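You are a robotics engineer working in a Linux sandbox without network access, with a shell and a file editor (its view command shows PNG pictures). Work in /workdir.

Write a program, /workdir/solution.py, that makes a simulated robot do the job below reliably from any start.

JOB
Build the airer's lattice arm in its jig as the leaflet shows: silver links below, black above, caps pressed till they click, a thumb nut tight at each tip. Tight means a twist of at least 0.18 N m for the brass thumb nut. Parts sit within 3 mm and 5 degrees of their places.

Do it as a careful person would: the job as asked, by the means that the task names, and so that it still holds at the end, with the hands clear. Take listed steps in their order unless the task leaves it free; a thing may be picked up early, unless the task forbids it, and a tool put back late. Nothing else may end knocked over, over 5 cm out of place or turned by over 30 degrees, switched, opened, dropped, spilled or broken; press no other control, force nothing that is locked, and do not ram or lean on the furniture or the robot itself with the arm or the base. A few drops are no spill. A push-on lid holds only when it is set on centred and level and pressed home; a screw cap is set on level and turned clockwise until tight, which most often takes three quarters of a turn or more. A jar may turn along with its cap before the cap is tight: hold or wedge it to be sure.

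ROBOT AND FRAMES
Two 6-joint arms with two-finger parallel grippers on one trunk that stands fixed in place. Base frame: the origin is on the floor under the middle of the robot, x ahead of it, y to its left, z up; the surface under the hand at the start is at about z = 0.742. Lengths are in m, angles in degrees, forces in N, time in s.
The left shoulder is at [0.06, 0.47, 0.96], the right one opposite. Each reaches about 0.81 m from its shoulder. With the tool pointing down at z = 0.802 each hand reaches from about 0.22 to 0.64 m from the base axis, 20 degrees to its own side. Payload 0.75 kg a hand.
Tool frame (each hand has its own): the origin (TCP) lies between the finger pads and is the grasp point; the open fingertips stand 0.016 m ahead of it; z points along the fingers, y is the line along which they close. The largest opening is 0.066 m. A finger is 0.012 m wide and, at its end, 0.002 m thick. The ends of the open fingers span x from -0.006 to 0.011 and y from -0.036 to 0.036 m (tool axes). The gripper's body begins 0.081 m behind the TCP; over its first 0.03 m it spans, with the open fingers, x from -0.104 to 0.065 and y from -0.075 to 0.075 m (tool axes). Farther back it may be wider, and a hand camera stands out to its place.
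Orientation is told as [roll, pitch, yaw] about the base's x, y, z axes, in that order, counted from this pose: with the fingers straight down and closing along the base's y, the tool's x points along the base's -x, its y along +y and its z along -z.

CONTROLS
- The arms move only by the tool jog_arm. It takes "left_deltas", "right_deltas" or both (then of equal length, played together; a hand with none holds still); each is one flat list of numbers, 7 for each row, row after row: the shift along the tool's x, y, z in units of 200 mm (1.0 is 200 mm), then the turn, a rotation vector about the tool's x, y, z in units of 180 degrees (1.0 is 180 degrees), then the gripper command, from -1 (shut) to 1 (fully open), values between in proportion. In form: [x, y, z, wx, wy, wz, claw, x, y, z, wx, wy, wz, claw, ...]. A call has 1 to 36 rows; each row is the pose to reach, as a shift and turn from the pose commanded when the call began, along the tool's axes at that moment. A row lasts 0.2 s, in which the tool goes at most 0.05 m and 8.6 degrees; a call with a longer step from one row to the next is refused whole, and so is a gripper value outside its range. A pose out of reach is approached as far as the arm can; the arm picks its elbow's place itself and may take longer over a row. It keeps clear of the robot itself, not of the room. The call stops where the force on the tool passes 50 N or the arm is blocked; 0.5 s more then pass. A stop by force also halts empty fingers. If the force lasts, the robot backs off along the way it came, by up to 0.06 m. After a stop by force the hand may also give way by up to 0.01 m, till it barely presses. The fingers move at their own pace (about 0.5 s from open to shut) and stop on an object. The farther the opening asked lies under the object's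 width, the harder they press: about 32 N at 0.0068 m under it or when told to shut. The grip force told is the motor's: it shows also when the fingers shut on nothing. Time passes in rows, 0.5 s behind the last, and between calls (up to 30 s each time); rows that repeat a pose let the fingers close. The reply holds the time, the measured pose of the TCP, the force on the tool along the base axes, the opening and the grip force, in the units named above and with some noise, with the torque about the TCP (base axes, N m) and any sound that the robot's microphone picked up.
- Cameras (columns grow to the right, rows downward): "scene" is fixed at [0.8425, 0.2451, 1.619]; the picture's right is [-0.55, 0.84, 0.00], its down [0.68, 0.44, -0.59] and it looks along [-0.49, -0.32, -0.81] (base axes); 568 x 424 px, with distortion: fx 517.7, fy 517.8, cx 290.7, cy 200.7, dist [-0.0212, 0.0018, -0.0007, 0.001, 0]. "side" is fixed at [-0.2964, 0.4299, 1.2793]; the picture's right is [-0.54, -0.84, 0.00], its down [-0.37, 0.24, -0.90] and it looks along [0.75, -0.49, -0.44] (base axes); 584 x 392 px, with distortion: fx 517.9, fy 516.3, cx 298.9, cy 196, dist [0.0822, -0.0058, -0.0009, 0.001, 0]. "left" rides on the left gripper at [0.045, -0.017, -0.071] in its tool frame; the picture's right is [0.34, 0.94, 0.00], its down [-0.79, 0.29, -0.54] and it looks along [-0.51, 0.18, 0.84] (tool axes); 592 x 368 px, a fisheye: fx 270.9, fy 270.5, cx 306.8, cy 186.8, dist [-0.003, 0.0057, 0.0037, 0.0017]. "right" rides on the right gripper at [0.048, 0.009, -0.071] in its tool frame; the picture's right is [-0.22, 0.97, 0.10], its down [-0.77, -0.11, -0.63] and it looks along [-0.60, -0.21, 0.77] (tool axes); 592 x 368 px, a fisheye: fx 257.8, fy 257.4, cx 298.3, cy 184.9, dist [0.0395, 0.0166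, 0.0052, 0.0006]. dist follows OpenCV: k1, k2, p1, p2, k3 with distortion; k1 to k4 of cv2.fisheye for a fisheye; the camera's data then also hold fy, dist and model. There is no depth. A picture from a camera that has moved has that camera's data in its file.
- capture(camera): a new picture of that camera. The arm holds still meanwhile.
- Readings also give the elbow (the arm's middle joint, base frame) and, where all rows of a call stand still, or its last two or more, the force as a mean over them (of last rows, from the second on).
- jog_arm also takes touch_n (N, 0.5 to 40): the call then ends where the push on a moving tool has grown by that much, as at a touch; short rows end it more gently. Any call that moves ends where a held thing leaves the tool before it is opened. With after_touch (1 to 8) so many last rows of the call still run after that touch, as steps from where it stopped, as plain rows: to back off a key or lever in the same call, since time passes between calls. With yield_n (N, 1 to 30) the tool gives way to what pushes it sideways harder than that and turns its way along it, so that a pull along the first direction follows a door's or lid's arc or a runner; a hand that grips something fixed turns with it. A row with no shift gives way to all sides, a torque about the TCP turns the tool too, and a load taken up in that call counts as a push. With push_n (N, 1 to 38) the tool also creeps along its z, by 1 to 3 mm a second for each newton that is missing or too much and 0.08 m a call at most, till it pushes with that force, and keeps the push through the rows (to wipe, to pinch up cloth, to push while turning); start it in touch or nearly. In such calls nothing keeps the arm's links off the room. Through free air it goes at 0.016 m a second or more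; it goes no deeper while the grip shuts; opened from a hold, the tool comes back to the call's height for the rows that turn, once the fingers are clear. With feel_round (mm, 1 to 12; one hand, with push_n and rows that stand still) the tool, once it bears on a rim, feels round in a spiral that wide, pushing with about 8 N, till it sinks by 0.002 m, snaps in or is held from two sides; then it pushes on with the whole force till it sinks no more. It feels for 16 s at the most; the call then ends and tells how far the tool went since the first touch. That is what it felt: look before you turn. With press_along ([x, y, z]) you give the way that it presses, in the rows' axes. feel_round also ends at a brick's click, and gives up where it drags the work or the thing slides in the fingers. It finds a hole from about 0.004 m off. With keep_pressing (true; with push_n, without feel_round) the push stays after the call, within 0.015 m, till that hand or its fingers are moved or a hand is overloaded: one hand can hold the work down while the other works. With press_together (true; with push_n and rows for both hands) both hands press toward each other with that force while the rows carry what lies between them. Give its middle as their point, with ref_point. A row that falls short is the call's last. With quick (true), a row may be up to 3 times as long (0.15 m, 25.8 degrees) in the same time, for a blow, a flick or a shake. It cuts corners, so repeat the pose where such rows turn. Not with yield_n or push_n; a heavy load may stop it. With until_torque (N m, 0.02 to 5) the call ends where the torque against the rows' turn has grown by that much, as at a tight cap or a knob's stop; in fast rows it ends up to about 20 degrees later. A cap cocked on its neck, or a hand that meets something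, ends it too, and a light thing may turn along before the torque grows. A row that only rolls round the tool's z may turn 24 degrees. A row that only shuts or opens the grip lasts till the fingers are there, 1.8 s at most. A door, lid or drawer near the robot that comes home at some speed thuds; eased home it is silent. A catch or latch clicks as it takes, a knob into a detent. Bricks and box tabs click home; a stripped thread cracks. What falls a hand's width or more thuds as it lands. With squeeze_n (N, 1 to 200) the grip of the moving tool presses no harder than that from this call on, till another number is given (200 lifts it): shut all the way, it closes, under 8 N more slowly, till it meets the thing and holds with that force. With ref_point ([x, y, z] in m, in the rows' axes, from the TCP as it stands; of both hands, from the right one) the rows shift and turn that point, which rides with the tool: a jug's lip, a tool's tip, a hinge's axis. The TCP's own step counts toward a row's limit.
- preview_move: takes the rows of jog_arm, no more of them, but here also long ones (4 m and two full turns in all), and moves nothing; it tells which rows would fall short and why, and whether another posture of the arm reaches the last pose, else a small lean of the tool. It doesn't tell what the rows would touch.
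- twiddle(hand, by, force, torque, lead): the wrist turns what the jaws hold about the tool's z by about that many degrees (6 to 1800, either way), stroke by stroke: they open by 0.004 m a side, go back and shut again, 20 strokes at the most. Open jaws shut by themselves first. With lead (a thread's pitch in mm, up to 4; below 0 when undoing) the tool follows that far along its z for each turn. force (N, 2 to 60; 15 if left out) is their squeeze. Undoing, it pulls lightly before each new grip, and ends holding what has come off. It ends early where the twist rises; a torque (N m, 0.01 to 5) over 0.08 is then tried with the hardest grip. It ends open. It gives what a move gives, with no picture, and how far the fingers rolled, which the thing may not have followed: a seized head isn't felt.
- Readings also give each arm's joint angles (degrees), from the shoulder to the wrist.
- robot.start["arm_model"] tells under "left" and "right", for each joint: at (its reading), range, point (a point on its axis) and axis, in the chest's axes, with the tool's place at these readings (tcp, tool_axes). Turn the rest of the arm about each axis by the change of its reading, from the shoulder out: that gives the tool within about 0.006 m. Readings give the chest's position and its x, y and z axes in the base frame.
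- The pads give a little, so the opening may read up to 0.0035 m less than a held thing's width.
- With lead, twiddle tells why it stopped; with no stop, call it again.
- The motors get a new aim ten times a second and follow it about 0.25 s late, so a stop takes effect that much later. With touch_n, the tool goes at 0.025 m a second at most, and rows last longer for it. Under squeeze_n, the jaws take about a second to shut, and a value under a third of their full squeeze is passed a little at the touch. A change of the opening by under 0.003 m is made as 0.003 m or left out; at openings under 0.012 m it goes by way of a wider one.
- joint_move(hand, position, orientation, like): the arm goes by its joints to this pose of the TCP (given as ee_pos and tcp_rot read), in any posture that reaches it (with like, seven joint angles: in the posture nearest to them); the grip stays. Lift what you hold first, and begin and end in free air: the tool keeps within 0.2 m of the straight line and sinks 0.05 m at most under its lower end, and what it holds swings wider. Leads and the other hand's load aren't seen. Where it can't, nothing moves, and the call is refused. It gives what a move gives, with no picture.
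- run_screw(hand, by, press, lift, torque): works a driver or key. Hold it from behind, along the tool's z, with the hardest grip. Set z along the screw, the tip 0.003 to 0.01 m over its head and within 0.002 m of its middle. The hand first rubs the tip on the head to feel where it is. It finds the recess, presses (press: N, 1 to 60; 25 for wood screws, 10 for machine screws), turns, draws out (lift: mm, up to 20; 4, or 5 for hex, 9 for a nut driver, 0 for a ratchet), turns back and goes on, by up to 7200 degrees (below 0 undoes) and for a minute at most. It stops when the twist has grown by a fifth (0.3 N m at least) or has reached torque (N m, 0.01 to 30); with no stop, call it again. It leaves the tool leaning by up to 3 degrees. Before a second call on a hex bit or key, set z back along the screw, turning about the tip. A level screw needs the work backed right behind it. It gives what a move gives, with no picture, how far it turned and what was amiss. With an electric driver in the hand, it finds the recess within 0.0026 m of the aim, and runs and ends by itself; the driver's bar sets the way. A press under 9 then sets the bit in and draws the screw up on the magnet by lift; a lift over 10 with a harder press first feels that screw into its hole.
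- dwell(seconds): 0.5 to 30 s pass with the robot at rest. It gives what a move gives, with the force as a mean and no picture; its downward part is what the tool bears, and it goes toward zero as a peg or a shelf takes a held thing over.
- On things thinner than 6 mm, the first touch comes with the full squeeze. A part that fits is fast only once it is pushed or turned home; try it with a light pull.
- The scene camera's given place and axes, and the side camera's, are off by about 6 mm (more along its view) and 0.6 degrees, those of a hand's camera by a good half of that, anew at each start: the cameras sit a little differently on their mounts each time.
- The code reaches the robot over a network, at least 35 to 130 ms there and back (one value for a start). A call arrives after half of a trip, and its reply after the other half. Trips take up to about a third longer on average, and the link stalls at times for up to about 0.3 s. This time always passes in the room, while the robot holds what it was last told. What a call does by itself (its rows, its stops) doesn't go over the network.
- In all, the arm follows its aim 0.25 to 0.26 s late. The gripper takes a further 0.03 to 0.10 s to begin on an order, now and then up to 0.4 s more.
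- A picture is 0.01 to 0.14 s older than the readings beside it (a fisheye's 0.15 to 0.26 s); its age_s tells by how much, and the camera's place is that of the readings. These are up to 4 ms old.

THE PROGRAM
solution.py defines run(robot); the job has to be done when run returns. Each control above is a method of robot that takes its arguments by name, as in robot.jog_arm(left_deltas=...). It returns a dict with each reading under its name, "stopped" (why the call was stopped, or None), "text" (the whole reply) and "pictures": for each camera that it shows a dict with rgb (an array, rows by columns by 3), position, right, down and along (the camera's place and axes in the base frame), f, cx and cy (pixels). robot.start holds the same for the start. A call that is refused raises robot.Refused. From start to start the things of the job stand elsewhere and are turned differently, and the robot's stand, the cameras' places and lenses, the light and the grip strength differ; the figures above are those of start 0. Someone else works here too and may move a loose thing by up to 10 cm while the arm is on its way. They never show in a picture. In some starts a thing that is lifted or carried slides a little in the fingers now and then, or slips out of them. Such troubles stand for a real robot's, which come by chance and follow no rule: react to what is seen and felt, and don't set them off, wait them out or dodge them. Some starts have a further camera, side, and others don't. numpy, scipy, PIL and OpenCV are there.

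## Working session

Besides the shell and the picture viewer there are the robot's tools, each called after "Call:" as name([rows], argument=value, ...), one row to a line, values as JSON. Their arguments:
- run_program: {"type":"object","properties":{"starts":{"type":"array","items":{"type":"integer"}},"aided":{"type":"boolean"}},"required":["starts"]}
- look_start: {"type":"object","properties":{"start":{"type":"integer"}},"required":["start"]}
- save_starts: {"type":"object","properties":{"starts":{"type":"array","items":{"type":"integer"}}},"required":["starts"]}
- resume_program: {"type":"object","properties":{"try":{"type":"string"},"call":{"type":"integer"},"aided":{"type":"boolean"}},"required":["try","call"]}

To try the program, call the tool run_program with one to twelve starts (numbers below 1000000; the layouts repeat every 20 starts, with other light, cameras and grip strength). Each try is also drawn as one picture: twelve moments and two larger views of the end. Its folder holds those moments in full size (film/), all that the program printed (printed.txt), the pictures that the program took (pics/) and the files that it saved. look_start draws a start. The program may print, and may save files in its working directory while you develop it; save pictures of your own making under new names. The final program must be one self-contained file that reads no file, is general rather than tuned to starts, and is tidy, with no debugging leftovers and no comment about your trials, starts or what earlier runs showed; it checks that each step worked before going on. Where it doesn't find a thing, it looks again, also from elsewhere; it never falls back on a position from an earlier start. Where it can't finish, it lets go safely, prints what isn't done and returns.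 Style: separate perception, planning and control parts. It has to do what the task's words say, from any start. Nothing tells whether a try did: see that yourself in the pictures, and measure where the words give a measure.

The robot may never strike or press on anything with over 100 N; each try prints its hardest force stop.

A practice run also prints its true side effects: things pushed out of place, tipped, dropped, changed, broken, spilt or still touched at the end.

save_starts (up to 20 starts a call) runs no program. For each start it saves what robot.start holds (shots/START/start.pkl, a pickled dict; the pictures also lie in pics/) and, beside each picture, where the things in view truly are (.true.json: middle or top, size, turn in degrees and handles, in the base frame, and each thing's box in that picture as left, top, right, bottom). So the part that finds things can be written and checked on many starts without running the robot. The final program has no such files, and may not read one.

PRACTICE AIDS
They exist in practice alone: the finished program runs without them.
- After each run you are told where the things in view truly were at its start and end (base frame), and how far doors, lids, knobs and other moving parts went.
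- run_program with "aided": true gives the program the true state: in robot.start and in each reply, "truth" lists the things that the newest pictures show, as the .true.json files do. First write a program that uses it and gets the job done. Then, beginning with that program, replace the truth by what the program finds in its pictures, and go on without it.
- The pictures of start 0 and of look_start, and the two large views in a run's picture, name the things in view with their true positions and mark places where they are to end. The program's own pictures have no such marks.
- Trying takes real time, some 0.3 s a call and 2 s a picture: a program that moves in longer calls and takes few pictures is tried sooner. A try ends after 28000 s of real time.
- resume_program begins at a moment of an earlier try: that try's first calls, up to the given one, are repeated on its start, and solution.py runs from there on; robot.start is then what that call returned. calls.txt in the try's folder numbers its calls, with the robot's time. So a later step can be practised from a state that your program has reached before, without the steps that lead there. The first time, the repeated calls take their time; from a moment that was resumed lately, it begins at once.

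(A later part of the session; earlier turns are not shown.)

```bash
cd /workdir && ls && wc -l src/*.py
```

```text
calib.pkl
dev.py
e1.py
e10.py
e11.py
e12.py
e2.py
e3.py
e4.py
e5.py
e6.py
e7.py
e8.py
e9.py
ed.py
explib.py
mk.sh
mont.py
pics
rec.py
runs
shots
solution.py
src
src_v1
start0
sv
t1.py
t10.py
t11.py
t12.py
t13.py
t14.py
t15.py
t16.py
t17.py
t18.py
t19.py
t2.py
t3.py
t4.py
t5.py
t6.py
t7.py
t8.py
t9.py
up.py
v
  139 src/00_head.py
   45 src/10_edges.py
  383 src/12_shapes.py
  153 src/20_vision.py
  267 src/22_calib.py
  242 src/24_things.py
  171 src/30_plan.py
  209 src/40_control.py
 1609 total
```

```bash
cd /workdir && cat src/00_head.py src/10*.py src/12_shapes.py
```

```text
"""Builds the airer's lattice arm in its jig with two hands.

The leaflet's order is kept: long and short silver links, long and short black
links, eight caps, two thumb nuts.  Every grasp and every fit is guided by the
camera of the hand that does it, since the arms' own readings are too coarse.

Parts of this file: geometry, shapes of the things, perception, planning,
control, and the job itself.  Lengths are in metres and angles in radians.
"""
import copy
import itertools
from collections import namedtuple

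import cv2
import numpy as np
from scipy.spatial.transform import Rotation

MM = 0.001
DEG = np.pi / 180
UP = np.array([0.0, 0.0, 1.0])
SIDES = ("left", "right")


class Failed(Exception):
    """A step did not work; the text says why."""


# =============================================================================
# Geometry
# =============================================================================

def rot_y(angle):
    c, s = np.cos(angle), np.sin(angle)
    return np.array([[c, 0, s], [0, 1, 0], [-s, 0, c]])


def rot_z(angle):
    c, s = np.cos(angle), np.sin(angle)
    return np.array([[c, -s, 0], [s, c, 0], [0, 0, 1]])


def rot(vector):
    return cv2.Rodrigues(np.array(vector, float))[0]


def rotvec(matrix):
    return Rotation.from_matrix(matrix).as_rotvec()


def norm(vectors):
    return np.linalg.norm(vectors, axis=-1)


def unit(vectors):
    return vectors / np.maximum(norm(vectors), 1e-12)[..., None]


def wrap(angle, period=2 * np.pi):
    return (angle + period / 2) % period - period / 2


def ramp(value, zero, one):
    return np.clip((value - zero) / (one - zero), 0, 1)


def grid(*axes):
    """All combinations of the values on the axes, one a row."""
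    return np.stack(np.meshgrid(*axes, indexing="ij"), -1).reshape(-1, len(axes))


def segment_distance(points, a, b):
    """Distance of points from the segments a-b; the arguments broadcast."""
    span = b - a
    along = np.sum((points - a) * span, -1) / np.maximum(np.sum(span * span, -1), 1e-12)
    return norm(points - a - np.clip(along, 0, 1)[..., None] * span)


class Pose:
    """A rigid motion: position p and axes R."""

    def __init__(self, p=(0, 0, 0), R=None):
        self.p = np.array(p, float)
        self.R = np.eye(3) if R is None else R

    def __matmul__(self, other):
        return Pose(self.p + self.R @ other.p, self.R @ other.R)

    def __call__(self, points):
        return np.asarray(points, float) @ self.R.T + self.p

    def inverse(self):
        return Pose(-self.R.T @ self.p, self.R.T)

    def shifted(self, shift):
        return Pose(self.p + shift, self.R)

    def raised(self, height):
        return self.shifted(height * UP)

    def nudged(self, step):
        """Shifted by step[:3] and turned by step[3:6], both in the outer frame."""
        return Pose(self.p + step[:3], rot(step[3:6]) @ self.R)

    def step_to(self, other):
        return np.r_[other.p - self.p, rotvec(other.R @ self.R.T)]

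    @property
    def yaw(self):
        return np.arctan2(self.R[1, 0], self.R[0, 0])

    @property
    def tilt(self):
        return np.arccos(np.clip(self.R[2, 2], -1, 1))


def spread(sideways, height, tilt, yaw):
    """A tolerance or a doubt about a pose, from millimetres and degrees."""
    return np.r_[np.array([sideways, sideways, height]) * MM, np.array([tilt, tilt, yaw]) * DEG]


def seek(score, points, pivot, covariance):
    """The shift and turn about the pivot that give the points the best score, in three ever finer stages."""
    draws, root = np.random.default_rng(0), np.linalg.cholesky(covariance)
    best = np.zeros((1, 6))
    for stage, count in enumerate((5000, 1200, 1200)):
        steps = np.resize(best, (count, 6)) + draws.normal(size=(count, 6)) @ root.T * 1.2 / 3.5 ** stage
        turns = Rotation.from_rotvec(steps[:, 3:]).as_matrix().transpose(0, 2, 1)
        best = steps[np.argsort(-score((points - pivot) @ turns + pivot + steps[:, None, :3], stage))[:8]]
    return best[0]


def jacobian(function, x, steps):
    """The function's value at x and its derivatives, one a column."""
    value = function(x)
    columns = [(function(x + step * axis) - value) / step
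               for step, axis in zip(steps, np.eye(len(x)))]
    return value, np.stack(columns, -1)


# =============================================================================
# Shapes of the things
# =============================================================================

# The qualities of a colour (see qualities()).  An edge's contrast tells which of
# them are higher inside the outline than outside.
LIGHT, BLUE, RED, BRASS, GREY = np.eye(5)


class Edges:
    """Points on outlines, with the direction along and out of each, and its contrast."""

    def __init__(self, points, along, outward, contrast):
        self.points = np.asarray(points, float)
        self.along = np.broadcast_to(np.asarray(along, float), self.points.shape)
        self.outward = np.broadcast_to(np.asarray(outward, float), self.points.shape)
        self.contrast = np.broadcast_to(contrast, (len(self.points), len(LIGHT)))

    def __len__(self):
        return len(self.points)

    def __getitem__(self, chosen):
        return Edges(self.points[chosen], self.along[chosen], self.outward[chosen], self.contrast[chosen])

    def placed(self, pose, scale=1.0):
        return Edges(pose(self.points * scale), self.along @ pose.R.T, self.outward @ pose.R.T, self.contrast)

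    @staticmethod
    def join(parts):
        return Edges(*(np.concatenate([getattr(part, name) for part in parts])
                       for name in ("points", "along", "outward", "contrast")))

    @staticmethod
    def line(a, b, outward, contrast, count):
        a, b = np.asarray(a, float), np.asarray(b, float)
        shares = (np.arange(count)[:, None] + 0.5) / count
        return Edges(a + shares * (b - a), unit(b - a), outward, contrast)

    @staticmethod
    def arc(centre, radius, contrast, count, first=0.0, sweep=2 * np.pi):
        angle = first + sweep * (np.arange(count) + 0.5) / count
        radial = np.c_[np.cos(angle), np.sin(angle), np.zeros(count)]
        return Edges(np.asarray(centre) + radius * radial, np.cross(UP, radial), radial, contrast)


class Prism:
    """An upright solid: all within radius of the segment a-b, from low to high."""

    def __init__(self, a, b, radius, low, high):
        self.a, self.b = np.array(a[:2], float), np.array(b[:2], float)
        self.radius, self.low, self.high = radius, low, high

    def hides(self, points, eye, margin):
        """Whether the solid, grown by margin, lies between the points and the eye."""
        rise = np.maximum(eye[2] - points[:, 2], 1e-6)
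        enter = np.maximum((self.low - margin - points[:, 2]) / rise, 0)
        leave = (self.high + margin - points[:, 2]) / rise
        shares = np.linspace(enter, leave, 7)[..., None]
        path = points[:, :2] + shares * (eye[:2] - points[:, :2])
        return (leave > enter) & (segment_distance(path, self.a, self.b).min(0) < self.radius + margin)

    def rim(self, contrast, spacing=2 * MM):
        """The outline of the top face."""
        a, b = np.r_[self.a, self.high], np.r_[self.b, self.high]
        count = int(np.pi * self.radius / spacing) + 2
        if norm(b - a) == 0:
            return Edges.arc(a, self.radius, contrast, 2 * count)
        side = np.cross(UP, unit(b - a))
        first = np.arctan2(side[1], side[0])
        return Edges.join(
            [Edges.arc(a, self.radius, contrast, count, first, np.pi),
             Edges.arc(b, self.radius, contrast, count, first + np.pi, np.pi)]
            + [Edges.line(a + self.radius * out, b + self.radius * out, out, contrast,
                          int(norm(b - a) / spacing / 1.5)) for out in (side, -side)])

    def silhouette(self, eye, contrast, spacing=2 * MM):
        """The outline as it is seen from the eye."""
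        rim = self.rim(contrast, spacing)
        facing = np.sum(rim.outward * (eye - rim.points), -1) > 0
        top = rim[facing != (eye[2] > self.high)]
        foot = rim[facing != (eye[2] < self.low)].placed(Pose((0, 0, self.low - self.high)))
        return Edges.join([top, foot] + self.flanks(eye, contrast, spacing))

    def flanks(self, eye, contrast, spacing=2 * MM):
        """The two upright lines that bound a cylinder as it is seen from the eye."""
        toward = eye[:2] - self.a
        if norm(self.b - self.a) > 0 or norm(toward) < 2 * self.radius:
            return []
        slant = norm(toward) / norm(eye - np.r_[self.a, self.high])
        lines = []
        for sign in (1, -1):
            angle = np.arctan2(toward[1], toward[0]) + sign * np.arccos(self.radius / norm(toward))
            out = rot_z(angle)[:, 0]
            foot = np.r_[self.a, 0] + self.radius * out
            lines.append(Edges.line(foot + self.low * UP, foot + self.high * UP, out, contrast,
                                    int((self.high - self.low) * slant / spacing) + 1))
        return lines


def cylinder(centre, radius, low, high):
    return Prism(centre, centre, radius, low, high)


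# The kit's sizes are given at scale 1; its true scale is measured with the jig.
PITCH = 75 * MM
SPLAY = 40 * DEG

# Crossings of the lattice as (across, along), link by link in the leaflet's
# order.  A short link's second crossing is a tip of the arm.
SILVER_SEATS = [((-1, 0), (0, -1), (1, -2)), ((-1, 2), (0, 1), (1, 0)), ((-1, -2), (0, -3)), ((1, 2), (0, 3))]
BLACK_SEATS = [((-1, 0), (0, 1), (1, 2)), ((-1, -2), (0, -1), (1, 0)), ((-1, 2), (0, 3)), ((1, -2), (0, -3))]
TIPS = [(0, 3), (0, -3)]
PIVOTS = [crossing for seat in SILVER_SEATS for crossing in seat if crossing not in TIPS]


def node(crossing):
    """Where a crossing lies in the jig's frame."""
    return PITCH * np.array([crossing[0] * np.sin(SPLAY), crossing[1] * np.cos(SPLAY), 0])


def spans(seats):
    return [(node(a), node(b)) for seat in seats for a, b in zip(seat, seat[1:])]


class JigShape:
    """The blue plate.  Its frame has x away from the robot and y along the arm."""

    name = "jig"
    half = np.array([68.9, 195.15, 0]) * MM
    foot = -4.05 * MM
    ground = -7.0 * MM
    seat = 13.7 * MM
    socket_top = 12.9 * MM
    stripe_top = 1.26 * MM

    def __init__(self):
        sockets = [node(crossing) for crossing in PIVOTS + TIPS]
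        self.posts = [cylinder((a + b) / 2, 3.6 * MM, 0, 16.8 * MM) for a, b in spans(BLACK_SEATS)]
        self.solids = [cylinder(centre, 9.35 * MM, 0, self.socket_top) for centre in sockets] + self.posts
        self.stripes = [Prism(a, b, 4.11 * MM, 0, self.stripe_top) for a, b in spans(SILVER_SEATS)]
        self.marks = [Edges.arc(centre + self.socket_top * UP, 6.1 * MM, -LIGHT, 16) for centre in sockets]
        for a, b in spans(SILVER_SEATS):
            inset, side = 11 * MM * unit(b - a), np.cross(UP, unit(b - a))
            for out in (side, -side):
                shift = 4.11 * MM * out + self.stripe_top * UP
                self.marks.append(Edges.line(a + inset + shift, b - inset + shift, out, -BLUE, 12))

    def edges(self, eye):
        corners = self.half * [(1, 1, 0), (-1, 1, 0), (-1, -1, 0), (1, -1, 0), (1, 1, 0)]
        lines = []
        for a, b in zip(corners, corners[1:]):
            out = unit(a + b)
            drop = self.foot * UP * (out @ (eye - a) > 0)
            lines.append(Edges.line(a + drop, b + drop, out, BLUE, int(norm(b - a) / (4 * MM))))
        return Edges.join(lines + self.marks)


class LinkShape:
    """A flat link along x, with its underside at z = 0."""

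    is_link = True

    def __init__(self, name, joints):
        self.name = name
        self.joints = PITCH * np.outer(np.arange(joints) - (joints - 1) / 2, [1, 0, 0])
        self.body = Prism(self.joints[0], self.joints[-1], self.radius, 0, self.height)
        self.solids = [self.body]
        self.symmetries = [0, np.pi]


class SilverLink(LinkShape):
    """A link with pins above and their heads below; a short one has its brass stud at +x."""

    radius = 8.0 * MM
    height = 3.0 * MM
    washer_top = 4.0 * MM
    pin_top = 18.6 * MM
    stud_top = 21.2 * MM
    foot = -5.2 * MM

    def __init__(self, name, joints):
        super().__init__(name, joints)
        self.has_stud = joints == 2
        tops = [self.pin_top, self.stud_top] if self.has_stud else [self.pin_top] * joints
        self.pins = [cylinder(joint, 3.1 * MM, self.washer_top, top) for joint, top in zip(self.joints, tops)]
        self.solids += self.pins
        if self.has_stud:
            self.symmetries = [0]

    def edges(self, eye):
        washers = Edges.join([Edges.arc(joint + self.washer_top * UP, 6 * MM, -LIGHT, 24) for joint in self.joints])
        far_rims = washers[np.sum(washers.outward * unit(eye - washers.points), -1) < 0.1]
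        return Edges.join([self.body.rim(GREY + 0.6 * LIGHT, 1.5 * MM), far_rims])

    @staticmethod
    def likeness(looks, wood):
        return ramp(looks @ GREY, -0.27, -0.12) * ramp((looks - wood) @ LIGHT, -0.45, -0.2)


class BlackLink(LinkShape):
    radius = 7.9 * MM
    height = 4.0 * MM
    hole = 3.6 * MM
    foot = 0.0
    has_stud = False

    def edges(self, eye):
        contrast = 0.7 * (GREY - LIGHT)
        holes = Edges.join([Edges.arc(joint + self.height * UP, self.hole, -contrast, 16) for joint in self.joints])
        sight = unit(eye - holes.points)
        near_rims = holes[(np.sum(holes.outward * sight, -1) > -0.05) & (sight[:, 2] > 0.68)]
        return Edges.join([self.body.silhouette(eye, contrast, 1.5 * MM), near_rims])

    @staticmethod
    def likeness(looks, wood):
        return ramp(looks @ GREY, -0.3, -0.15) * ramp((looks - wood) @ LIGHT, 0, -0.3)


class RoundShape:
    """A cap or nut, standing on z = 0 as it is fitted."""

    foot = 0.0
    is_link = has_stud = False
    joints = np.zeros((1, 3))
    symmetries = np.arange(0, 360, 15) * DEG

    def __init__(self):
        self.body = cylinder((0, 0), self.radius, 0, self.height)
        self.solids = [self.body]


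class CapShape(RoundShape):
    name = "cap"
    radius = 7.1 * MM
    height = 12.2 * MM

    def edges(self, eye):
        return self.body.silhouette(eye, RED, 1.2 * MM)

    @staticmethod
    def likeness(looks, wood):
        return ramp((looks - wood) @ RED, 0.35, 0.75)


class NutShape(RoundShape):
    name = "thumb nut"
    radius = 12.35 * MM
    height = 11.9 * MM
    hole = 2.9 * MM

    def edges(self, eye):
        """Only the face counts, since the side mirrors whatever is near."""
        face = self.height * UP * (eye[2] > self.height / 2)
        rim = Edges.arc(face, self.radius, BRASS, 54)
        far_rim = rim[np.sum(rim.outward * unit(eye - rim.points), -1) < 0.1]
        return Edges.join([far_rim, Edges.arc(face, self.hole, -LIGHT, 24)])

    @staticmethod
    def likeness(looks, wood):
        return ramp((looks - wood) @ BRASS, 0.12, 0.35)


JIG, CAP, NUT = JigShape(), CapShape(), NutShape()
LONG_SILVER, SHORT_SILVER = SilverLink("long silver link", 3), SilverLink("short silver link", 2)
LONG_BLACK, SHORT_BLACK = BlackLink("long black link", 3), BlackLink("short black link", 2)


class Fingers:
    """The fingers in the tool's frame, from points (x, distance behind the pad, z) in mm."""

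    END = 15.6 * MM
    FRONT, BACK = 8.35 * MM, -1.4 * MM
    BLADE = [(8.4, 0, 15.6), (8.4, 2.2, 15.6), (-1.4, 0, 15.6), (-1.4, 2.2, 15.6), (16, 3.5, -22),
             (16, 18, -22), (-31, 8, -68), (-31, 35, -68), (10, 8, -68), (10, 35, -68)]
    KNUCKLE = [(16, 4, -22), (16, 22, -22), (21, 5, -32), (21, 24, -32), (20, 6, -44),
               (20, 30, -44), (12, 8, -68), (12, 40, -68), (0, 8, -68), (0, 40, -68)]

    @staticmethod
    def points(points, sign, opening):
        return (np.array(points) * MM + [0, opening / 2, 0]) * [1, sign, 1]

    @classmethod
    def edges(cls, opening):
        lines = []
        for sign in (1, -1):
            for a, b, out, count in (((8.35, 2.2, 15.6), (14.7, 15.3, -15.5), (1, sign, 0), 20),
                                     ((7.3, 0, 15.6), (-0.4, 0, 15.6), (0, -sign, 1), 12),
                                     ((-1.4, 0, 15.6), (-17.5, 4.4, -29.5), (0, -sign, 0), 25)):
                lines.append(Edges.line(*cls.points([a, b], sign, opening), out, -LIGHT, count))
        return Edges.join(lines)

    @classmethod
    def outline(cls, opening):
        """Points along the corners of both blades, from the tips up."""
        tips, roots = np.array(cls.BLADE[:4]), [(16, 3.5, -22), (16, 18, -22), (-15, 3.5, -22), (-15, 18, -22)]
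        points = np.concatenate([tips + share * (roots - tips) for share in (0, 0.1, 0.2, 0.4, 0.7, 1)])
        points = np.r_[points, (tips[:2] + tips[2:]) / 2]
        return np.concatenate([cls.points(points, sign, opening) for sign in (1, -1)])

    @classmethod
    def hulls(cls, opening):
        for sign, corners in itertools.product((1, -1), (cls.BLADE, cls.KNUCKLE)):
            pairs = itertools.combinations(cls.points(corners, sign, opening), 2)
            yield np.concatenate([np.linspace(a, b, 6) for a, b in pairs])


class Thing:
    """A shape at a pose, at the kit's scale, and the views that showed it there."""

    def __init__(self, shape, pose, scale, views=()):
        self.shape, self.pose, self.scale, self.views = shape, pose, scale, list(views)

    def at(self, pose):
        return Thing(self.shape, pose, self.scale, self.views)

    def turned(self, turn):
        """The thing turned about its middle, by a turn that is given in the outer frame."""
        return self.at(Pose(self.middle, turn) @ self.pose.shifted(-self.middle))

    def alikes(self):
        """The thing in all poses that make no difference to it."""
        return [self.at(self.pose @ Pose(R=rot_z(turn))) for turn in self.shape.symmetries]

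    def point(self, local):
        return self.pose(np.asarray(local) * self.scale)

    def local(self, points):
        return self.pose.inverse()(points) / self.scale

    @property
    def middle(self):
        return self.point(self.shape.height / 2 * UP)

    @property
    def joints(self):
        return self.point(self.shape.joints)

    @property
    def width(self):
        return 2 * self.shape.radius * self.scale

    @property
    def bottom(self):
        """The height of the thing's lowest point."""
        ends = self.point([joint + z * UP for joint in self.shape.joints for z in (self.shape.foot, self.shape.height)])
        return ends[:, 2].min() - self.width / 2 * np.sin(self.pose.tilt)

    def core(self):
        """Points that are spread through the thing, a little inside its outline."""
        rim = self.shape.body.rim(GREY, (7 if self.shape.is_link else 4) * MM)
        return self.point(rim.points - 0.3 * self.shape.radius * rim.outward - self.shape.height / 2 * UP)

    def distance(self, points):
        """How far the points are from the thing's outline, seen from above."""
        a, b = self.point(self.shape.joints[[0, -1]] + self.shape.height / 2 * UP)[:, :2]
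        return segment_distance(points[..., :2], a, b) - self.shape.radius * self.scale

    def solids(self):
        """Upright solids that enclose the thing."""
        solids = []
        for solid in self.shape.solids:
            ends = self.point([np.r_[end, z] for end in (solid.a, solid.b) for z in (solid.low, solid.high)])
            radius = solid.radius * self.scale
            solids.append(Prism(ends[0], ends[-1], radius, ends[:, 2].min(),
                                ends[:, 2].max() + radius * np.sin(self.pose.tilt)))
        return solids

    def hides(self, points, eye, margin):
        points, eye = self.local(points), self.local(eye)
        return np.any([solid.hides(points, eye, margin) for solid in self.shape.solids], 0)


class ArmModel:
    """An arm's nominal kinematics: waist, shoulder, elbow, forearm roll, wrist pitch and roll."""

    def __init__(self, side, start):
        model = start["arm_model"][side]
        shoulder, elbow, wrist = np.array(model["point"])[[1, 3, 5]]
        self.side = side
        self.signs = np.array([-1, 1, 1, -1, 1, -1]) if side == "left" else np.ones(6)
        self.shoulder = start["chest position"] + shoulder
        self.upper, self.fore, self.hand = norm(np.diff([shoulder, elbow, wrist, model["tcp"]], axis=0))
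        self.bend = np.arccos((elbow - shoulder)[2] / self.upper) - model["at"][1] * DEG

    def frames(self, q):
        """The tool's pose, and a point on each joint's axis and that axis."""
        waist = rot_z(q[0])
        elbow = self.shoulder + self.upper * (waist @ rot_y(q[1] + self.bend))[:, 2]
        fore = waist @ rot_y(q[1] + q[2]) @ rot_z(q[3])
        wrist = elbow + self.fore * fore[:, 2]
        tool = fore @ rot_y(q[4]) @ rot_z(q[5])
        points = [self.shoulder, self.shoulder, elbow, wrist, wrist, wrist]
        axes = [UP, waist[:, 1], waist[:, 1], fore[:, 2], fore[:, 1], tool[:, 2]]
        return Pose(wrist + self.hand * tool[:, 2], tool), points, axes

    def pose(self, q):
        return self.frames(q)[0]

    def rates(self, q, focus=(0, 0, 0)):
        """Shift of a point of the tool, and the tool's turn, for a turn of each joint."""
        tool, points, axes = self.frames(q)
        return np.r_[np.cross(axes, tool(focus) - np.array(points)).T, np.array(axes).T]

    def joints(self, tool):
        """The joint angles for a pose; one that is out of reach gives a straight arm."""
        wrist = tool((0, 0, -self.hand)) - self.shoulder
        cosine = (wrist @ wrist - self.upper ** 2 - self.fore ** 2) / (2 * self.upper * self.fore)
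        elbow = np.arccos(np.clip(cosine, -1, 1))
        waist = np.arctan2(wrist[1], wrist[0])
        shoulder = np.arctan2(norm(wrist[:2]), wrist[2]) - np.arctan2(
            self.fore * np.sin(elbow), self.upper + self.fore * np.cos(elbow))
        rest = (rot_z(waist) @ rot_y(shoulder + elbow)).T @ tool.R
        return np.array([waist, shoulder - self.bend, elbow + self.bend, np.arctan2(rest[1, 2], rest[0, 2]),
                         np.arccos(np.clip(rest[2, 2], -1, 1)), np.arctan2(rest[2, 1], -rest[2, 0])])

    def read_pose(self, reply):
        turn = Rotation.from_euler("xyz", reply[self.side + "_tcp_rot"], degrees=True).as_matrix()
        return Pose(reply[self.side + "_ee_pos"], turn @ rot_y(np.pi))

    def read_joints(self, reply):
        """The told joint angles, made finer with the told pose."""
        q = np.delete(reply[self.side + "_joint angles"], 2) * DEG * self.signs
        weight = np.repeat([7.0, 1.0], 3)
        rates = weight[:, None] * self.rates(q)
        miss = weight * self.pose(q).step_to(self.read_pose(reply))
        return q + np.linalg.solve(rates.T @ rates + np.eye(6), rates.T @ miss)
```

```bash
cd /workdir && cat src/20_vision.py src/22_calib.py
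```

```text
# =============================================================================
# Perception: pictures and the fitting of outlines
# =============================================================================

class Picture:
    """One picture, its lens and the place that the robot tells for the camera."""

    def __init__(self, data, white=(1, 1, 1)):
        self.focal = np.array([data["f"], data.get("fy", data["f"])])
        self.centre = np.array([data["cx"], data["cy"]])
        self.fisheye = data.get("model") == "fisheye"
        self.dist = np.array(data.get("dist", np.zeros(5)), float)
        u, _, vt = np.linalg.svd(np.c_[data["right"], data["down"], data["along"]])
        self.told = Pose(data["position"], u @ vt)
        self.rgb = cv2.GaussianBlur(np.asarray(data["rgb"], np.float32), (0, 0), 0.7) / np.float32(white)
        self.white = white  # dbg
        self.usable = np.zeros(self.rgb.shape[:2], np.uint8)
        self.usable[3:-3, 3:-3] = 1
        if self.fisheye:
            self._cut_dark_corners()

    def _cut_dark_corners(self):
        rows, columns = np.indices(self.usable.shape)
        radius = np.hypot(columns - self.centre[0], rows - self.centre[1])
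        lit = radius[self.rgb.max(2) > 20]
        if lit.size:
            self.usable[radius > np.percentile(lit, 99.9) - 5] = 0

    def project(self, points):
        """Pixels of points that are given in the camera's frame."""
        xy, z = points[..., :2], points[..., 2]
        if self.fisheye:
            off_axis = np.maximum(norm(xy), 1e-9)
            angle = np.arctan2(off_axis, z)
            bend = np.polyval(np.r_[self.dist[::-1], 1], np.minimum(angle, 1.5) ** 2)
            flat = xy * (angle * bend / off_axis)[..., None]
        else:
            k1, k2, p1, p2, k3 = self.dist
            flat = xy / np.maximum(z, 1e-3)[..., None]
            x, y = np.moveaxis(np.clip(flat, -1, 1), -1, 0)
            r2 = x * x + y * y
            flat = flat * (1 + r2 * (k1 + r2 * (k2 + r2 * k3)))[..., None] + np.stack(
                [2 * p1 * x * y + p2 * (r2 + 2 * x * x), p1 * (r2 + 2 * y * y) + 2 * p2 * x * y], -1)
        return flat * self.focal + self.centre

    def cover(self, points, margin=3):
        """Marks what lies behind a convex body (camera frame) as hidden, with a margin in pixels."""
        hull = cv2.convexHull(np.round(self.project(points)).astype(np.int32))
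        cv2.fillConvexPoly(self.usable, hull, 0)
        cv2.polylines(self.usable, [hull], True, 0, 2 * margin + 1)

    def shows(self, pixels):
        return sample(self.usable, pixels, cv2.INTER_NEAREST) > 0


def sample(image, pixels, mode=cv2.INTER_LINEAR):
    """The image's values at an array of pixels."""
    flat = np.clip(pixels, -9, 9999).reshape(-1, 2).astype(np.float32)
    count = len(flat)
    block = np.resize(flat, (count // 512 + 1, 512, 2))
    values = cv2.remap(image, block, None, mode, borderMode=cv2.BORDER_REPLICATE)
    return values.reshape((-1,) + image.shape[2:])[:count].reshape(pixels.shape[:-1] + image.shape[2:])


def edge_pixels(picture, edges, points=None):
    """Pixels of edges (camera frame), and the directions there from inside to outside."""
    points = edges.points if points is None else points
    pixels = picture.project(points)
    along = unit(picture.project(points + 1e-4 * edges.along) - pixels)
    across = np.stack([along[..., 1], -along[..., 0]], -1)
    outward = picture.project(points + 1e-4 * edges.outward) - pixels
    return pixels, across * np.where(np.sum(across * outward, -1) < 0, -1, 1)[..., None]


def qualities(rgb):
    """How light, blue, red, brassy and grey colours are; only the first depends on the light."""
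    r, g, b = np.moveaxis(np.log(rgb + 5), -1, 0)
    tint = r - 2 * g + b
    return np.stack([(r + g + b) / 3, b - r, tint, g - b, -np.hypot(b - r, tint)], -1)


def edge_support(picture, edges, points, width):
    """For each placing of the edges' points, the summed evidence in the picture."""
    pixels, across = edge_pixels(picture, edges, points)
    inside, outside = (qualities(sample(picture.rgb, pixels + k * across)) for k in (-width, width))
    strength = np.sum((inside - outside) * edges.contrast, -1)
    return np.sum(np.tanh(strength / 0.4) * picture.shows(pixels), -1)


def measure_edges(picture, edges, reach):
    """Seeks each edge within reach (pixels): where it is, its normal, and whether found."""
    pixels, across = edge_pixels(picture, edges)
    offsets = np.arange(-reach - 3, reach + 3.01, 0.5)
    line = pixels[:, None] + offsets[:, None] * across[:, None]
    side = (across[:, ::-1] * [1, -1])[:, None]
    profile = sum(sample(picture.rgb, line + k * side) for k in (-1, 0, 1)) / 3
    looks = qualities(profile)
    strength = np.sum(np.maximum((looks[:, :-6] - looks[:, 6:]) * edges.contrast[:, None], -0.05), -1)
    change = profile[:, :-6] - profile[:, 6:]
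    offsets = offsets[3:-3]
    rows = np.arange(len(pixels))
    nearness = np.exp(-0.5 * (offsets / reach) ** 2) * (abs(offsets) <= reach)
    best = np.argmax(strength * nearness, 1)
    slope = np.sum((profile[:, 1:-5] - profile[:, 5:-1]) * unit(change[rows, best])[:, None], -1)
    close = abs(np.arange(len(offsets)) - best[:, None]) <= 2
    peak = np.argmax(np.where(close, slope, -np.inf), 1)
    before, top, after = (slope[rows, peak + k] for k in (-1, 0, 1))
    fraction = np.clip(0.5 * (after - before) / np.maximum(2 * top - before - after, 1e-6), -1, 1)
    seen = pixels + (offsets[peak] + 0.5 * fraction)[:, None] * across
    found = (strength[rows, best] > 0.1) & (top > 4) & picture.shows(pixels) & picture.shows(seen)
    return seen, across, found


class Fit:
    """The parameters that lay a model's edges on the edges in pictures.

    model(x) lists (picture, edges in that camera's frame), and spread tells how
    far x may be from zero, as standard deviations or as a covariance.
    """

    EDGE_NOISE = 0.7

    def __init__(self, model, spread, reaches=(6, 3, 2), start=None):
        spread = np.asarray(spread, float)
        prior = np.diag(spread ** -2) if spread.ndim == 1 else np.linalg.inv(spread)
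        self.x = np.zeros(len(prior)) if start is None else np.array(start, float)
        for reach in reaches:
            self._improve(model, prior, reach)

    def _improve(self, model, prior, reach):
        placed = model(self.x)
        seen, across, found = (np.concatenate(column) for column in
                               zip(*(measure_edges(picture, edges, reach) for picture, edges in placed)))

        def misses(x):
            pixels = np.concatenate([picture.project(edges.points) for picture, edges in model(x)])
            return np.sum((pixels - seen) * across, -1)

        miss, slopes = jacobian(misses, self.x, np.full(len(self.x), 1e-5))
        step = np.zeros(len(self.x))
        for tolerance in np.geomspace(reach, max(0.5, reach / 5), 6):
            weight = found / (1 + ((miss + slopes @ step) / tolerance) ** 2) ** 2 / self.EDGE_NOISE ** 2
            self.information = (slopes.T * weight) @ slopes
            self.covariance = np.linalg.inv(self.information + prior)
            step = -self.covariance @ ((slopes.T * weight) @ miss + prior @ self.x)
        self.x = self.x + step
        self.miss = miss + slopes @ step
        self.agrees = found & (abs(self.miss) < 1.0)
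        self.shown = np.concatenate([picture.shows(picture.project(edges.points)) for picture, edges in placed])
        self.count = int(self.agrees.sum())
        self.share = self.count / max(1, self.shown.sum())


# =============================================================================
# Perception: the jig, and where the hands and their cameras truly are
# =============================================================================

class View:
    """A picture with the true pose of its camera and, for a hand's camera, of the tool."""

    def __init__(self, picture, camera, tool=None):
        self.picture, self.camera, self.tool = picture, camera, tool
        self.into = camera.inverse()

    def pixels(self, points):
        return self.picture.project(self.into(points))

    def shows(self, points):
        return self.picture.shows(self.pixels(points))

    def looks(self, points):
        return qualities(sample(self.picture.rgb, self.pixels(points)))

    def without(self, things):
        """A copy of the view in which the things count as hidden."""
        picture = copy.copy(self.picture)
        picture.usable = picture.usable.copy()
        for thing in things:
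            for solid in thing.shape.solids:
                rim = solid.rim(GREY, 4 * MM).points
                corners = thing.point(np.r_[rim, rim - (solid.high - solid.low) * UP])
                if self.shows(corners).any():
                    picture.cover(self.into(corners), margin=1)
        return View(picture, self.camera, self.tool)

    def edges_of(self, thing, others=()):
        """The thing's edges, in its own frame, that this view should show."""
        edges = thing.shape.edges(thing.local(self.camera.p))
        pixels = self.pixels(thing.point(edges.points))
        apart = np.diff(np.cumsum(norm(np.diff(pixels, axis=0, prepend=0))) // 2.5, prepend=0) > 0
        edges = edges[apart & self.picture.shows(pixels)]
        points = thing.point(edges.points)
        hidden = np.zeros(len(edges), bool)
        for other in [thing, *others]:
            if other.pose.tilt < 30 * DEG:
                hidden |= other.hides(points, self.camera.p, -0.3 * MM if other is thing else 0.8 * MM)
        return edges[~hidden]


def best_nudge(view, edges, pivot, covariance):
    """The shift and turn about the pivot that lay the edges best on the picture."""
    seen = edges.placed(view.into)
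    return seek(lambda points, stage: edge_support(view.picture, seen, view.into(points), (7, 4, 2)[stage]),
                edges.points, pivot, covariance)


def find_jig(views, level):
    """The jig's rough pose: the blue oblong with less blue all round it."""
    cell = 4 * MM
    xs, ys = np.arange(0.15, 0.8, cell), np.arange(-0.5, 0.5, cell)
    points = grid(xs, ys, [level]).reshape(len(xs), len(ys), 3)
    blue, seen = 0, 0
    for view in views:
        looks, shown = view.looks(points) @ BLUE, view.shows(points)
        if shown.any():
            blue = blue + shown * np.clip((looks - np.percentile(looks[shown], 60) - 0.2) / 0.3, 0, 1)
            seen = seen + shown
    blue = np.float32(blue / np.maximum(seen, 1))
    offsets = grid(np.arange(-45, 46) * cell, np.arange(-65, 66) * cell, [0]).reshape(91, 131, 3)
    best, pose = 0.4, None
    for yaw in np.arange(-24, 25, 2) * DEG:
        beyond = np.max((abs(offsets @ rot_z(yaw)) - JIG.half)[..., :2], -1)
        inside, around = beyond < 0, (beyond > 0) & (beyond < 0.035)
        score = cv2.filter2D(blue, -1, np.float32(inside / inside.sum() - around / around.sum()))
        if score.max() > best:
            best, pose = score.max(), Pose(points.reshape(-1, 3)[score.argmax()], rot_z(yaw))
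    return pose


class Calibration:
    """The jig's pose and scale and both arms' errors, fitted to all sightings of the jig.

    An arm's errors are the shift and tilt of its base, each joint's offset and
    gain, and the shift and tilt of its tool.  From here on, poses are in the
    jig's frame.
    """

    JIG_SPREAD = np.r_[0.02, 0.02, 0.012, 2 * DEG, 0.06]
    ARM_SPREAD = np.r_[[1 * MM] * 3, [0.25 * DEG] * 2, np.array([1, 0.6, 0.6, 3, 3, 3]) * DEG,
                       [0.004] * 6, [0.6 * MM] * 3, [0.3 * DEG] * 2]
    SCATTER = np.diag(np.repeat([0.3 * MM, 0.08 * DEG], 3) ** 2)
    ERRORS = {"left": slice(5, 27), "right": slice(27, 49)}

    def __init__(self, arms):
        self.arms, self.rough_jig = arms, Pose()
        self.mounts, self.lenses = {}, {}
        self.sightings = []
        self.x = np.zeros(49)
        self.refit()

    @property
    def scale(self):
        return 1 + self.x[4]

    @property
    def jig(self):
        return Thing(JIG, Pose(), self.scale)

    def base(self, x=None):
        """The pose of the robot's base frame."""
        x = self.x if x is None else x
        return self.rough_jig.nudged(np.r_[x[:3], 0, 0, x[3]]).inverse()

    def _errors(self, side, x):
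        errors = (self.x if x is None else x)[self.ERRORS[side]]
        shoulder = Pose(self.arms[side].shoulder)
        base = self.base(x) @ shoulder.nudged(np.r_[errors[:5], 0]) @ shoulder.inverse()
        return base, errors[5:11], 1 + errors[11:17], Pose().nudged(np.r_[errors[17:], 0])

    def tool(self, side, joints, x=None):
        """The tool's true pose at these readings of the joints."""
        base, offsets, gains, flange = self._errors(side, x)
        return base @ self.arms[side].pose(joints * gains + offsets) @ flange

    def joints(self, side, tool):
        """The readings of the joints at which the tool truly has this pose."""
        base, offsets, gains, flange = self._errors(side, None)
        return (self.arms[side].joints(base.inverse() @ tool @ flange.inverse()) - offsets) / gains

    def in_sight(self, side, points):
        """Whether points of the tool's frame are all in the picture of the hand's camera."""
        return View(self.lenses[side], self.mounts[side]).shows(points).all()

    def _in_jig(self, side, joints, seen):
        """The step from a camera's pose over the unscaled jig to the expected one, with its derivatives."""
        def miss(x):
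            camera = self.tool(side, joints, x) @ self.mounts[side]
            return seen.step_to(Pose(camera.p / (1 + x[4]), camera.R))
        return jacobian(miss, self.x, np.full(len(self.x), 1e-5))

    def _covariance(self, slide):
        """The parameters' covariance if the jig may have slid about that far on the table."""
        covariance = np.linalg.inv(self.information)
        covariance[:4, :4] += np.diag(np.array([slide, slide, 0, slide / JIG.half[1]]) ** 2)
        return covariance

    def loosen(self, slide):
        self.information = np.linalg.inv(self._covariance(slide))
        self.pull = self.information @ self.x

    def expect(self, side, joints, slide):
        """The camera's pose over the unscaled jig, and the covariance of its error."""
        camera = self.tool(side, joints) @ self.mounts[side]
        pose = Pose(camera.p / self.scale, camera.R)
        slopes = self._in_jig(side, joints, pose)[1]
        return pose, slopes @ self._covariance(slide) @ slopes.T + self.SCATTER

    def add(self, side, joints, seen, information):
        weight = np.linalg.solve(np.eye(6) + information @ self.SCATTER, information)
        self.sightings.append((side, joints, seen, weight))
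        self._absorb(self.sightings[-1:])

    def refit(self):
        """Takes all sightings in anew, starting from the present estimate."""
        self.information = np.diag(np.r_[self.JIG_SPREAD, self.ARM_SPREAD, self.ARM_SPREAD] ** -2.0)
        self.pull = np.zeros(len(self.x))
        self._absorb(self.sightings)

    def _absorb(self, sightings):
        for side, joints, seen, weight in sightings:
            miss, slopes = self._in_jig(side, joints, seen)
            self.information += slopes.T @ weight @ slopes
            self.pull += slopes.T @ weight @ (slopes @ self.x - miss)
        self.x = np.linalg.solve(self.information, self.pull)


class HandCamera:
    """Turns a hand camera's pictures into views, and calibrates itself on the way."""

    MOUNT_SPREAD = np.r_[2 * MM, 2 * MM, 5 * MM, [0.35 * DEG] * 3]
    FULL_OPENING = 0.066

    def __init__(self, side, start, calibration):
        self.side, self.calibration = side, calibration
        calibration.lenses[side] = Picture(start["pictures"][side])
        self.told_mount = calibration.arms[side].read_pose(start).inverse() @ calibration.lenses[side].told
        calibration.mounts[side] = self.told_mount
        self.finger_pictures = []
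        self.whites = []

    def view(self, data, joints, opening, things, held=None):
        """held is the thing in the fingers, with its pose in the tool's frame."""
        if opening > self.FULL_OPENING - 0.5 * MM and len(self.finger_pictures) < 5:
            self.finger_pictures.append((Picture(data), Fingers.edges(opening)))
            self._fit_mount()
        mount = self.calibration.mounts[self.side]
        picture = Picture(data, np.median(self.whites, 0) if self.whites else (1, 1, 1))
        for hull in Fingers.hulls(opening):
            picture.cover(mount.inverse()(hull))
        if held:
            things = [*things, Thing(held.shape, self.calibration.tool(self.side, joints) @ held.pose, held.scale)]
        sighted = self._sight_jig(picture, joints, things, 0) or self._sight_jig(picture, joints, things, 6 * MM)
        self.saw_jig = sighted is not None  # dbg
        camera = sighted or self.calibration.tool(self.side, joints) @ mount
        view = View(picture, camera, camera @ mount.inverse())
        if sighted and len(self.whites) < 6:
            self._note_white(View(Picture(data), camera), view)
        return view

    def _fit_mount(self):
        """Finds the camera's place on the hand from the outlines of the open fingers."""
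        steps = np.arange(-7, 7.1) * MM
        shifts = grid(steps, steps, 2.2 * steps)
        support = 0
        for picture, edges in self.finger_pictures[-3:]:
            seen = edges[::2].placed(self.told_mount.inverse())
            support = support + edge_support(picture, seen, seen.points - shifts[:, None], 3)

        def model(x):
            into = (self.told_mount @ Pose().nudged(x)).inverse()
            return [(picture, edges.placed(into)) for picture, edges in self.finger_pictures]

        fit = Fit(model, self.MOUNT_SPREAD, (4, 2), np.r_[shifts[np.argmax(support)], 0, 0, 0])
        self.calibration.mounts[self.side] = self.told_mount @ Pose().nudged(fit.x)
        self.calibration.refit()

    def _sight_jig(self, picture, joints, things, slide):
        """The camera's pose by the jig's outlines, or None if too little of them shows."""
        expected, covariance = self.calibration.expect(self.side, joints, slide)

        def scaled(pose):
            return Pose(pose.p * self.calibration.scale, pose.R)

        def visible(step):
            return View(picture, scaled(expected.nudged(step))).edges_of(self.calibration.jig, things)

        step, stages = np.zeros(6), [(4, 2)]
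        least_count, least_share = (90, 0.8) if slide else (40, 0.6)
        doubt = np.sqrt(np.trace(covariance[3:, 3:]) + np.trace(covariance[:3, :3]) / expected.p[2] ** 2)
        if doubt > 0.8 * DEG and len(visible(step)) > least_count:
            edges = visible(step)
            nudge = best_nudge(View(picture, expected), edges[::len(edges) // 120 + 1], expected.p, covariance)
            step, stages = -np.r_[rot(-nudge[3:]) @ nudge[:3], nudge[3:]], [(8, 5), (3, 2)]
        for reaches in stages:
            edges = visible(step)
            if len(edges) < least_count:
                return None
            fit = Fit(lambda x: [(picture, edges.placed(expected.nudged(x).inverse()))], covariance, reaches, step)
            step = fit.x
        self.fit = fit  # dbg
        if fit.share < least_share or step @ np.linalg.solve(covariance, step) > 60:
            return None
        unpulled = np.linalg.solve(fit.information + 1e-3 * np.linalg.inv(covariance),
                                   np.linalg.solve(fit.covariance, step))
        if slide:
            dbg('JIG SLID', step[:3] * 1e3, step[3:] / DEG)
            self.calibration.loosen(slide)
        self.calibration.add(self.side, joints, expected.nudged(unpulled), fit.information)
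        return scaled(expected.nudged(step))

    def _note_white(self, raw, view):
        """Notes the colour cast, which shows on the jig's white stripes."""
        points = np.concatenate([np.linspace(a, b, 11)[3:-3] for a, b in spans(SILVER_SEATS)])
        points = self.calibration.jig.point(points + JIG.stripe_top * UP)
        colours = sample(raw.picture.rgb, raw.pixels(points))[view.shows(points)]
        colours = colours[colours.max(1) < 240]
        if len(colours) > 3:
            self.whites.append(np.median(colours / colours.mean(1, keepdims=True), 0))
```

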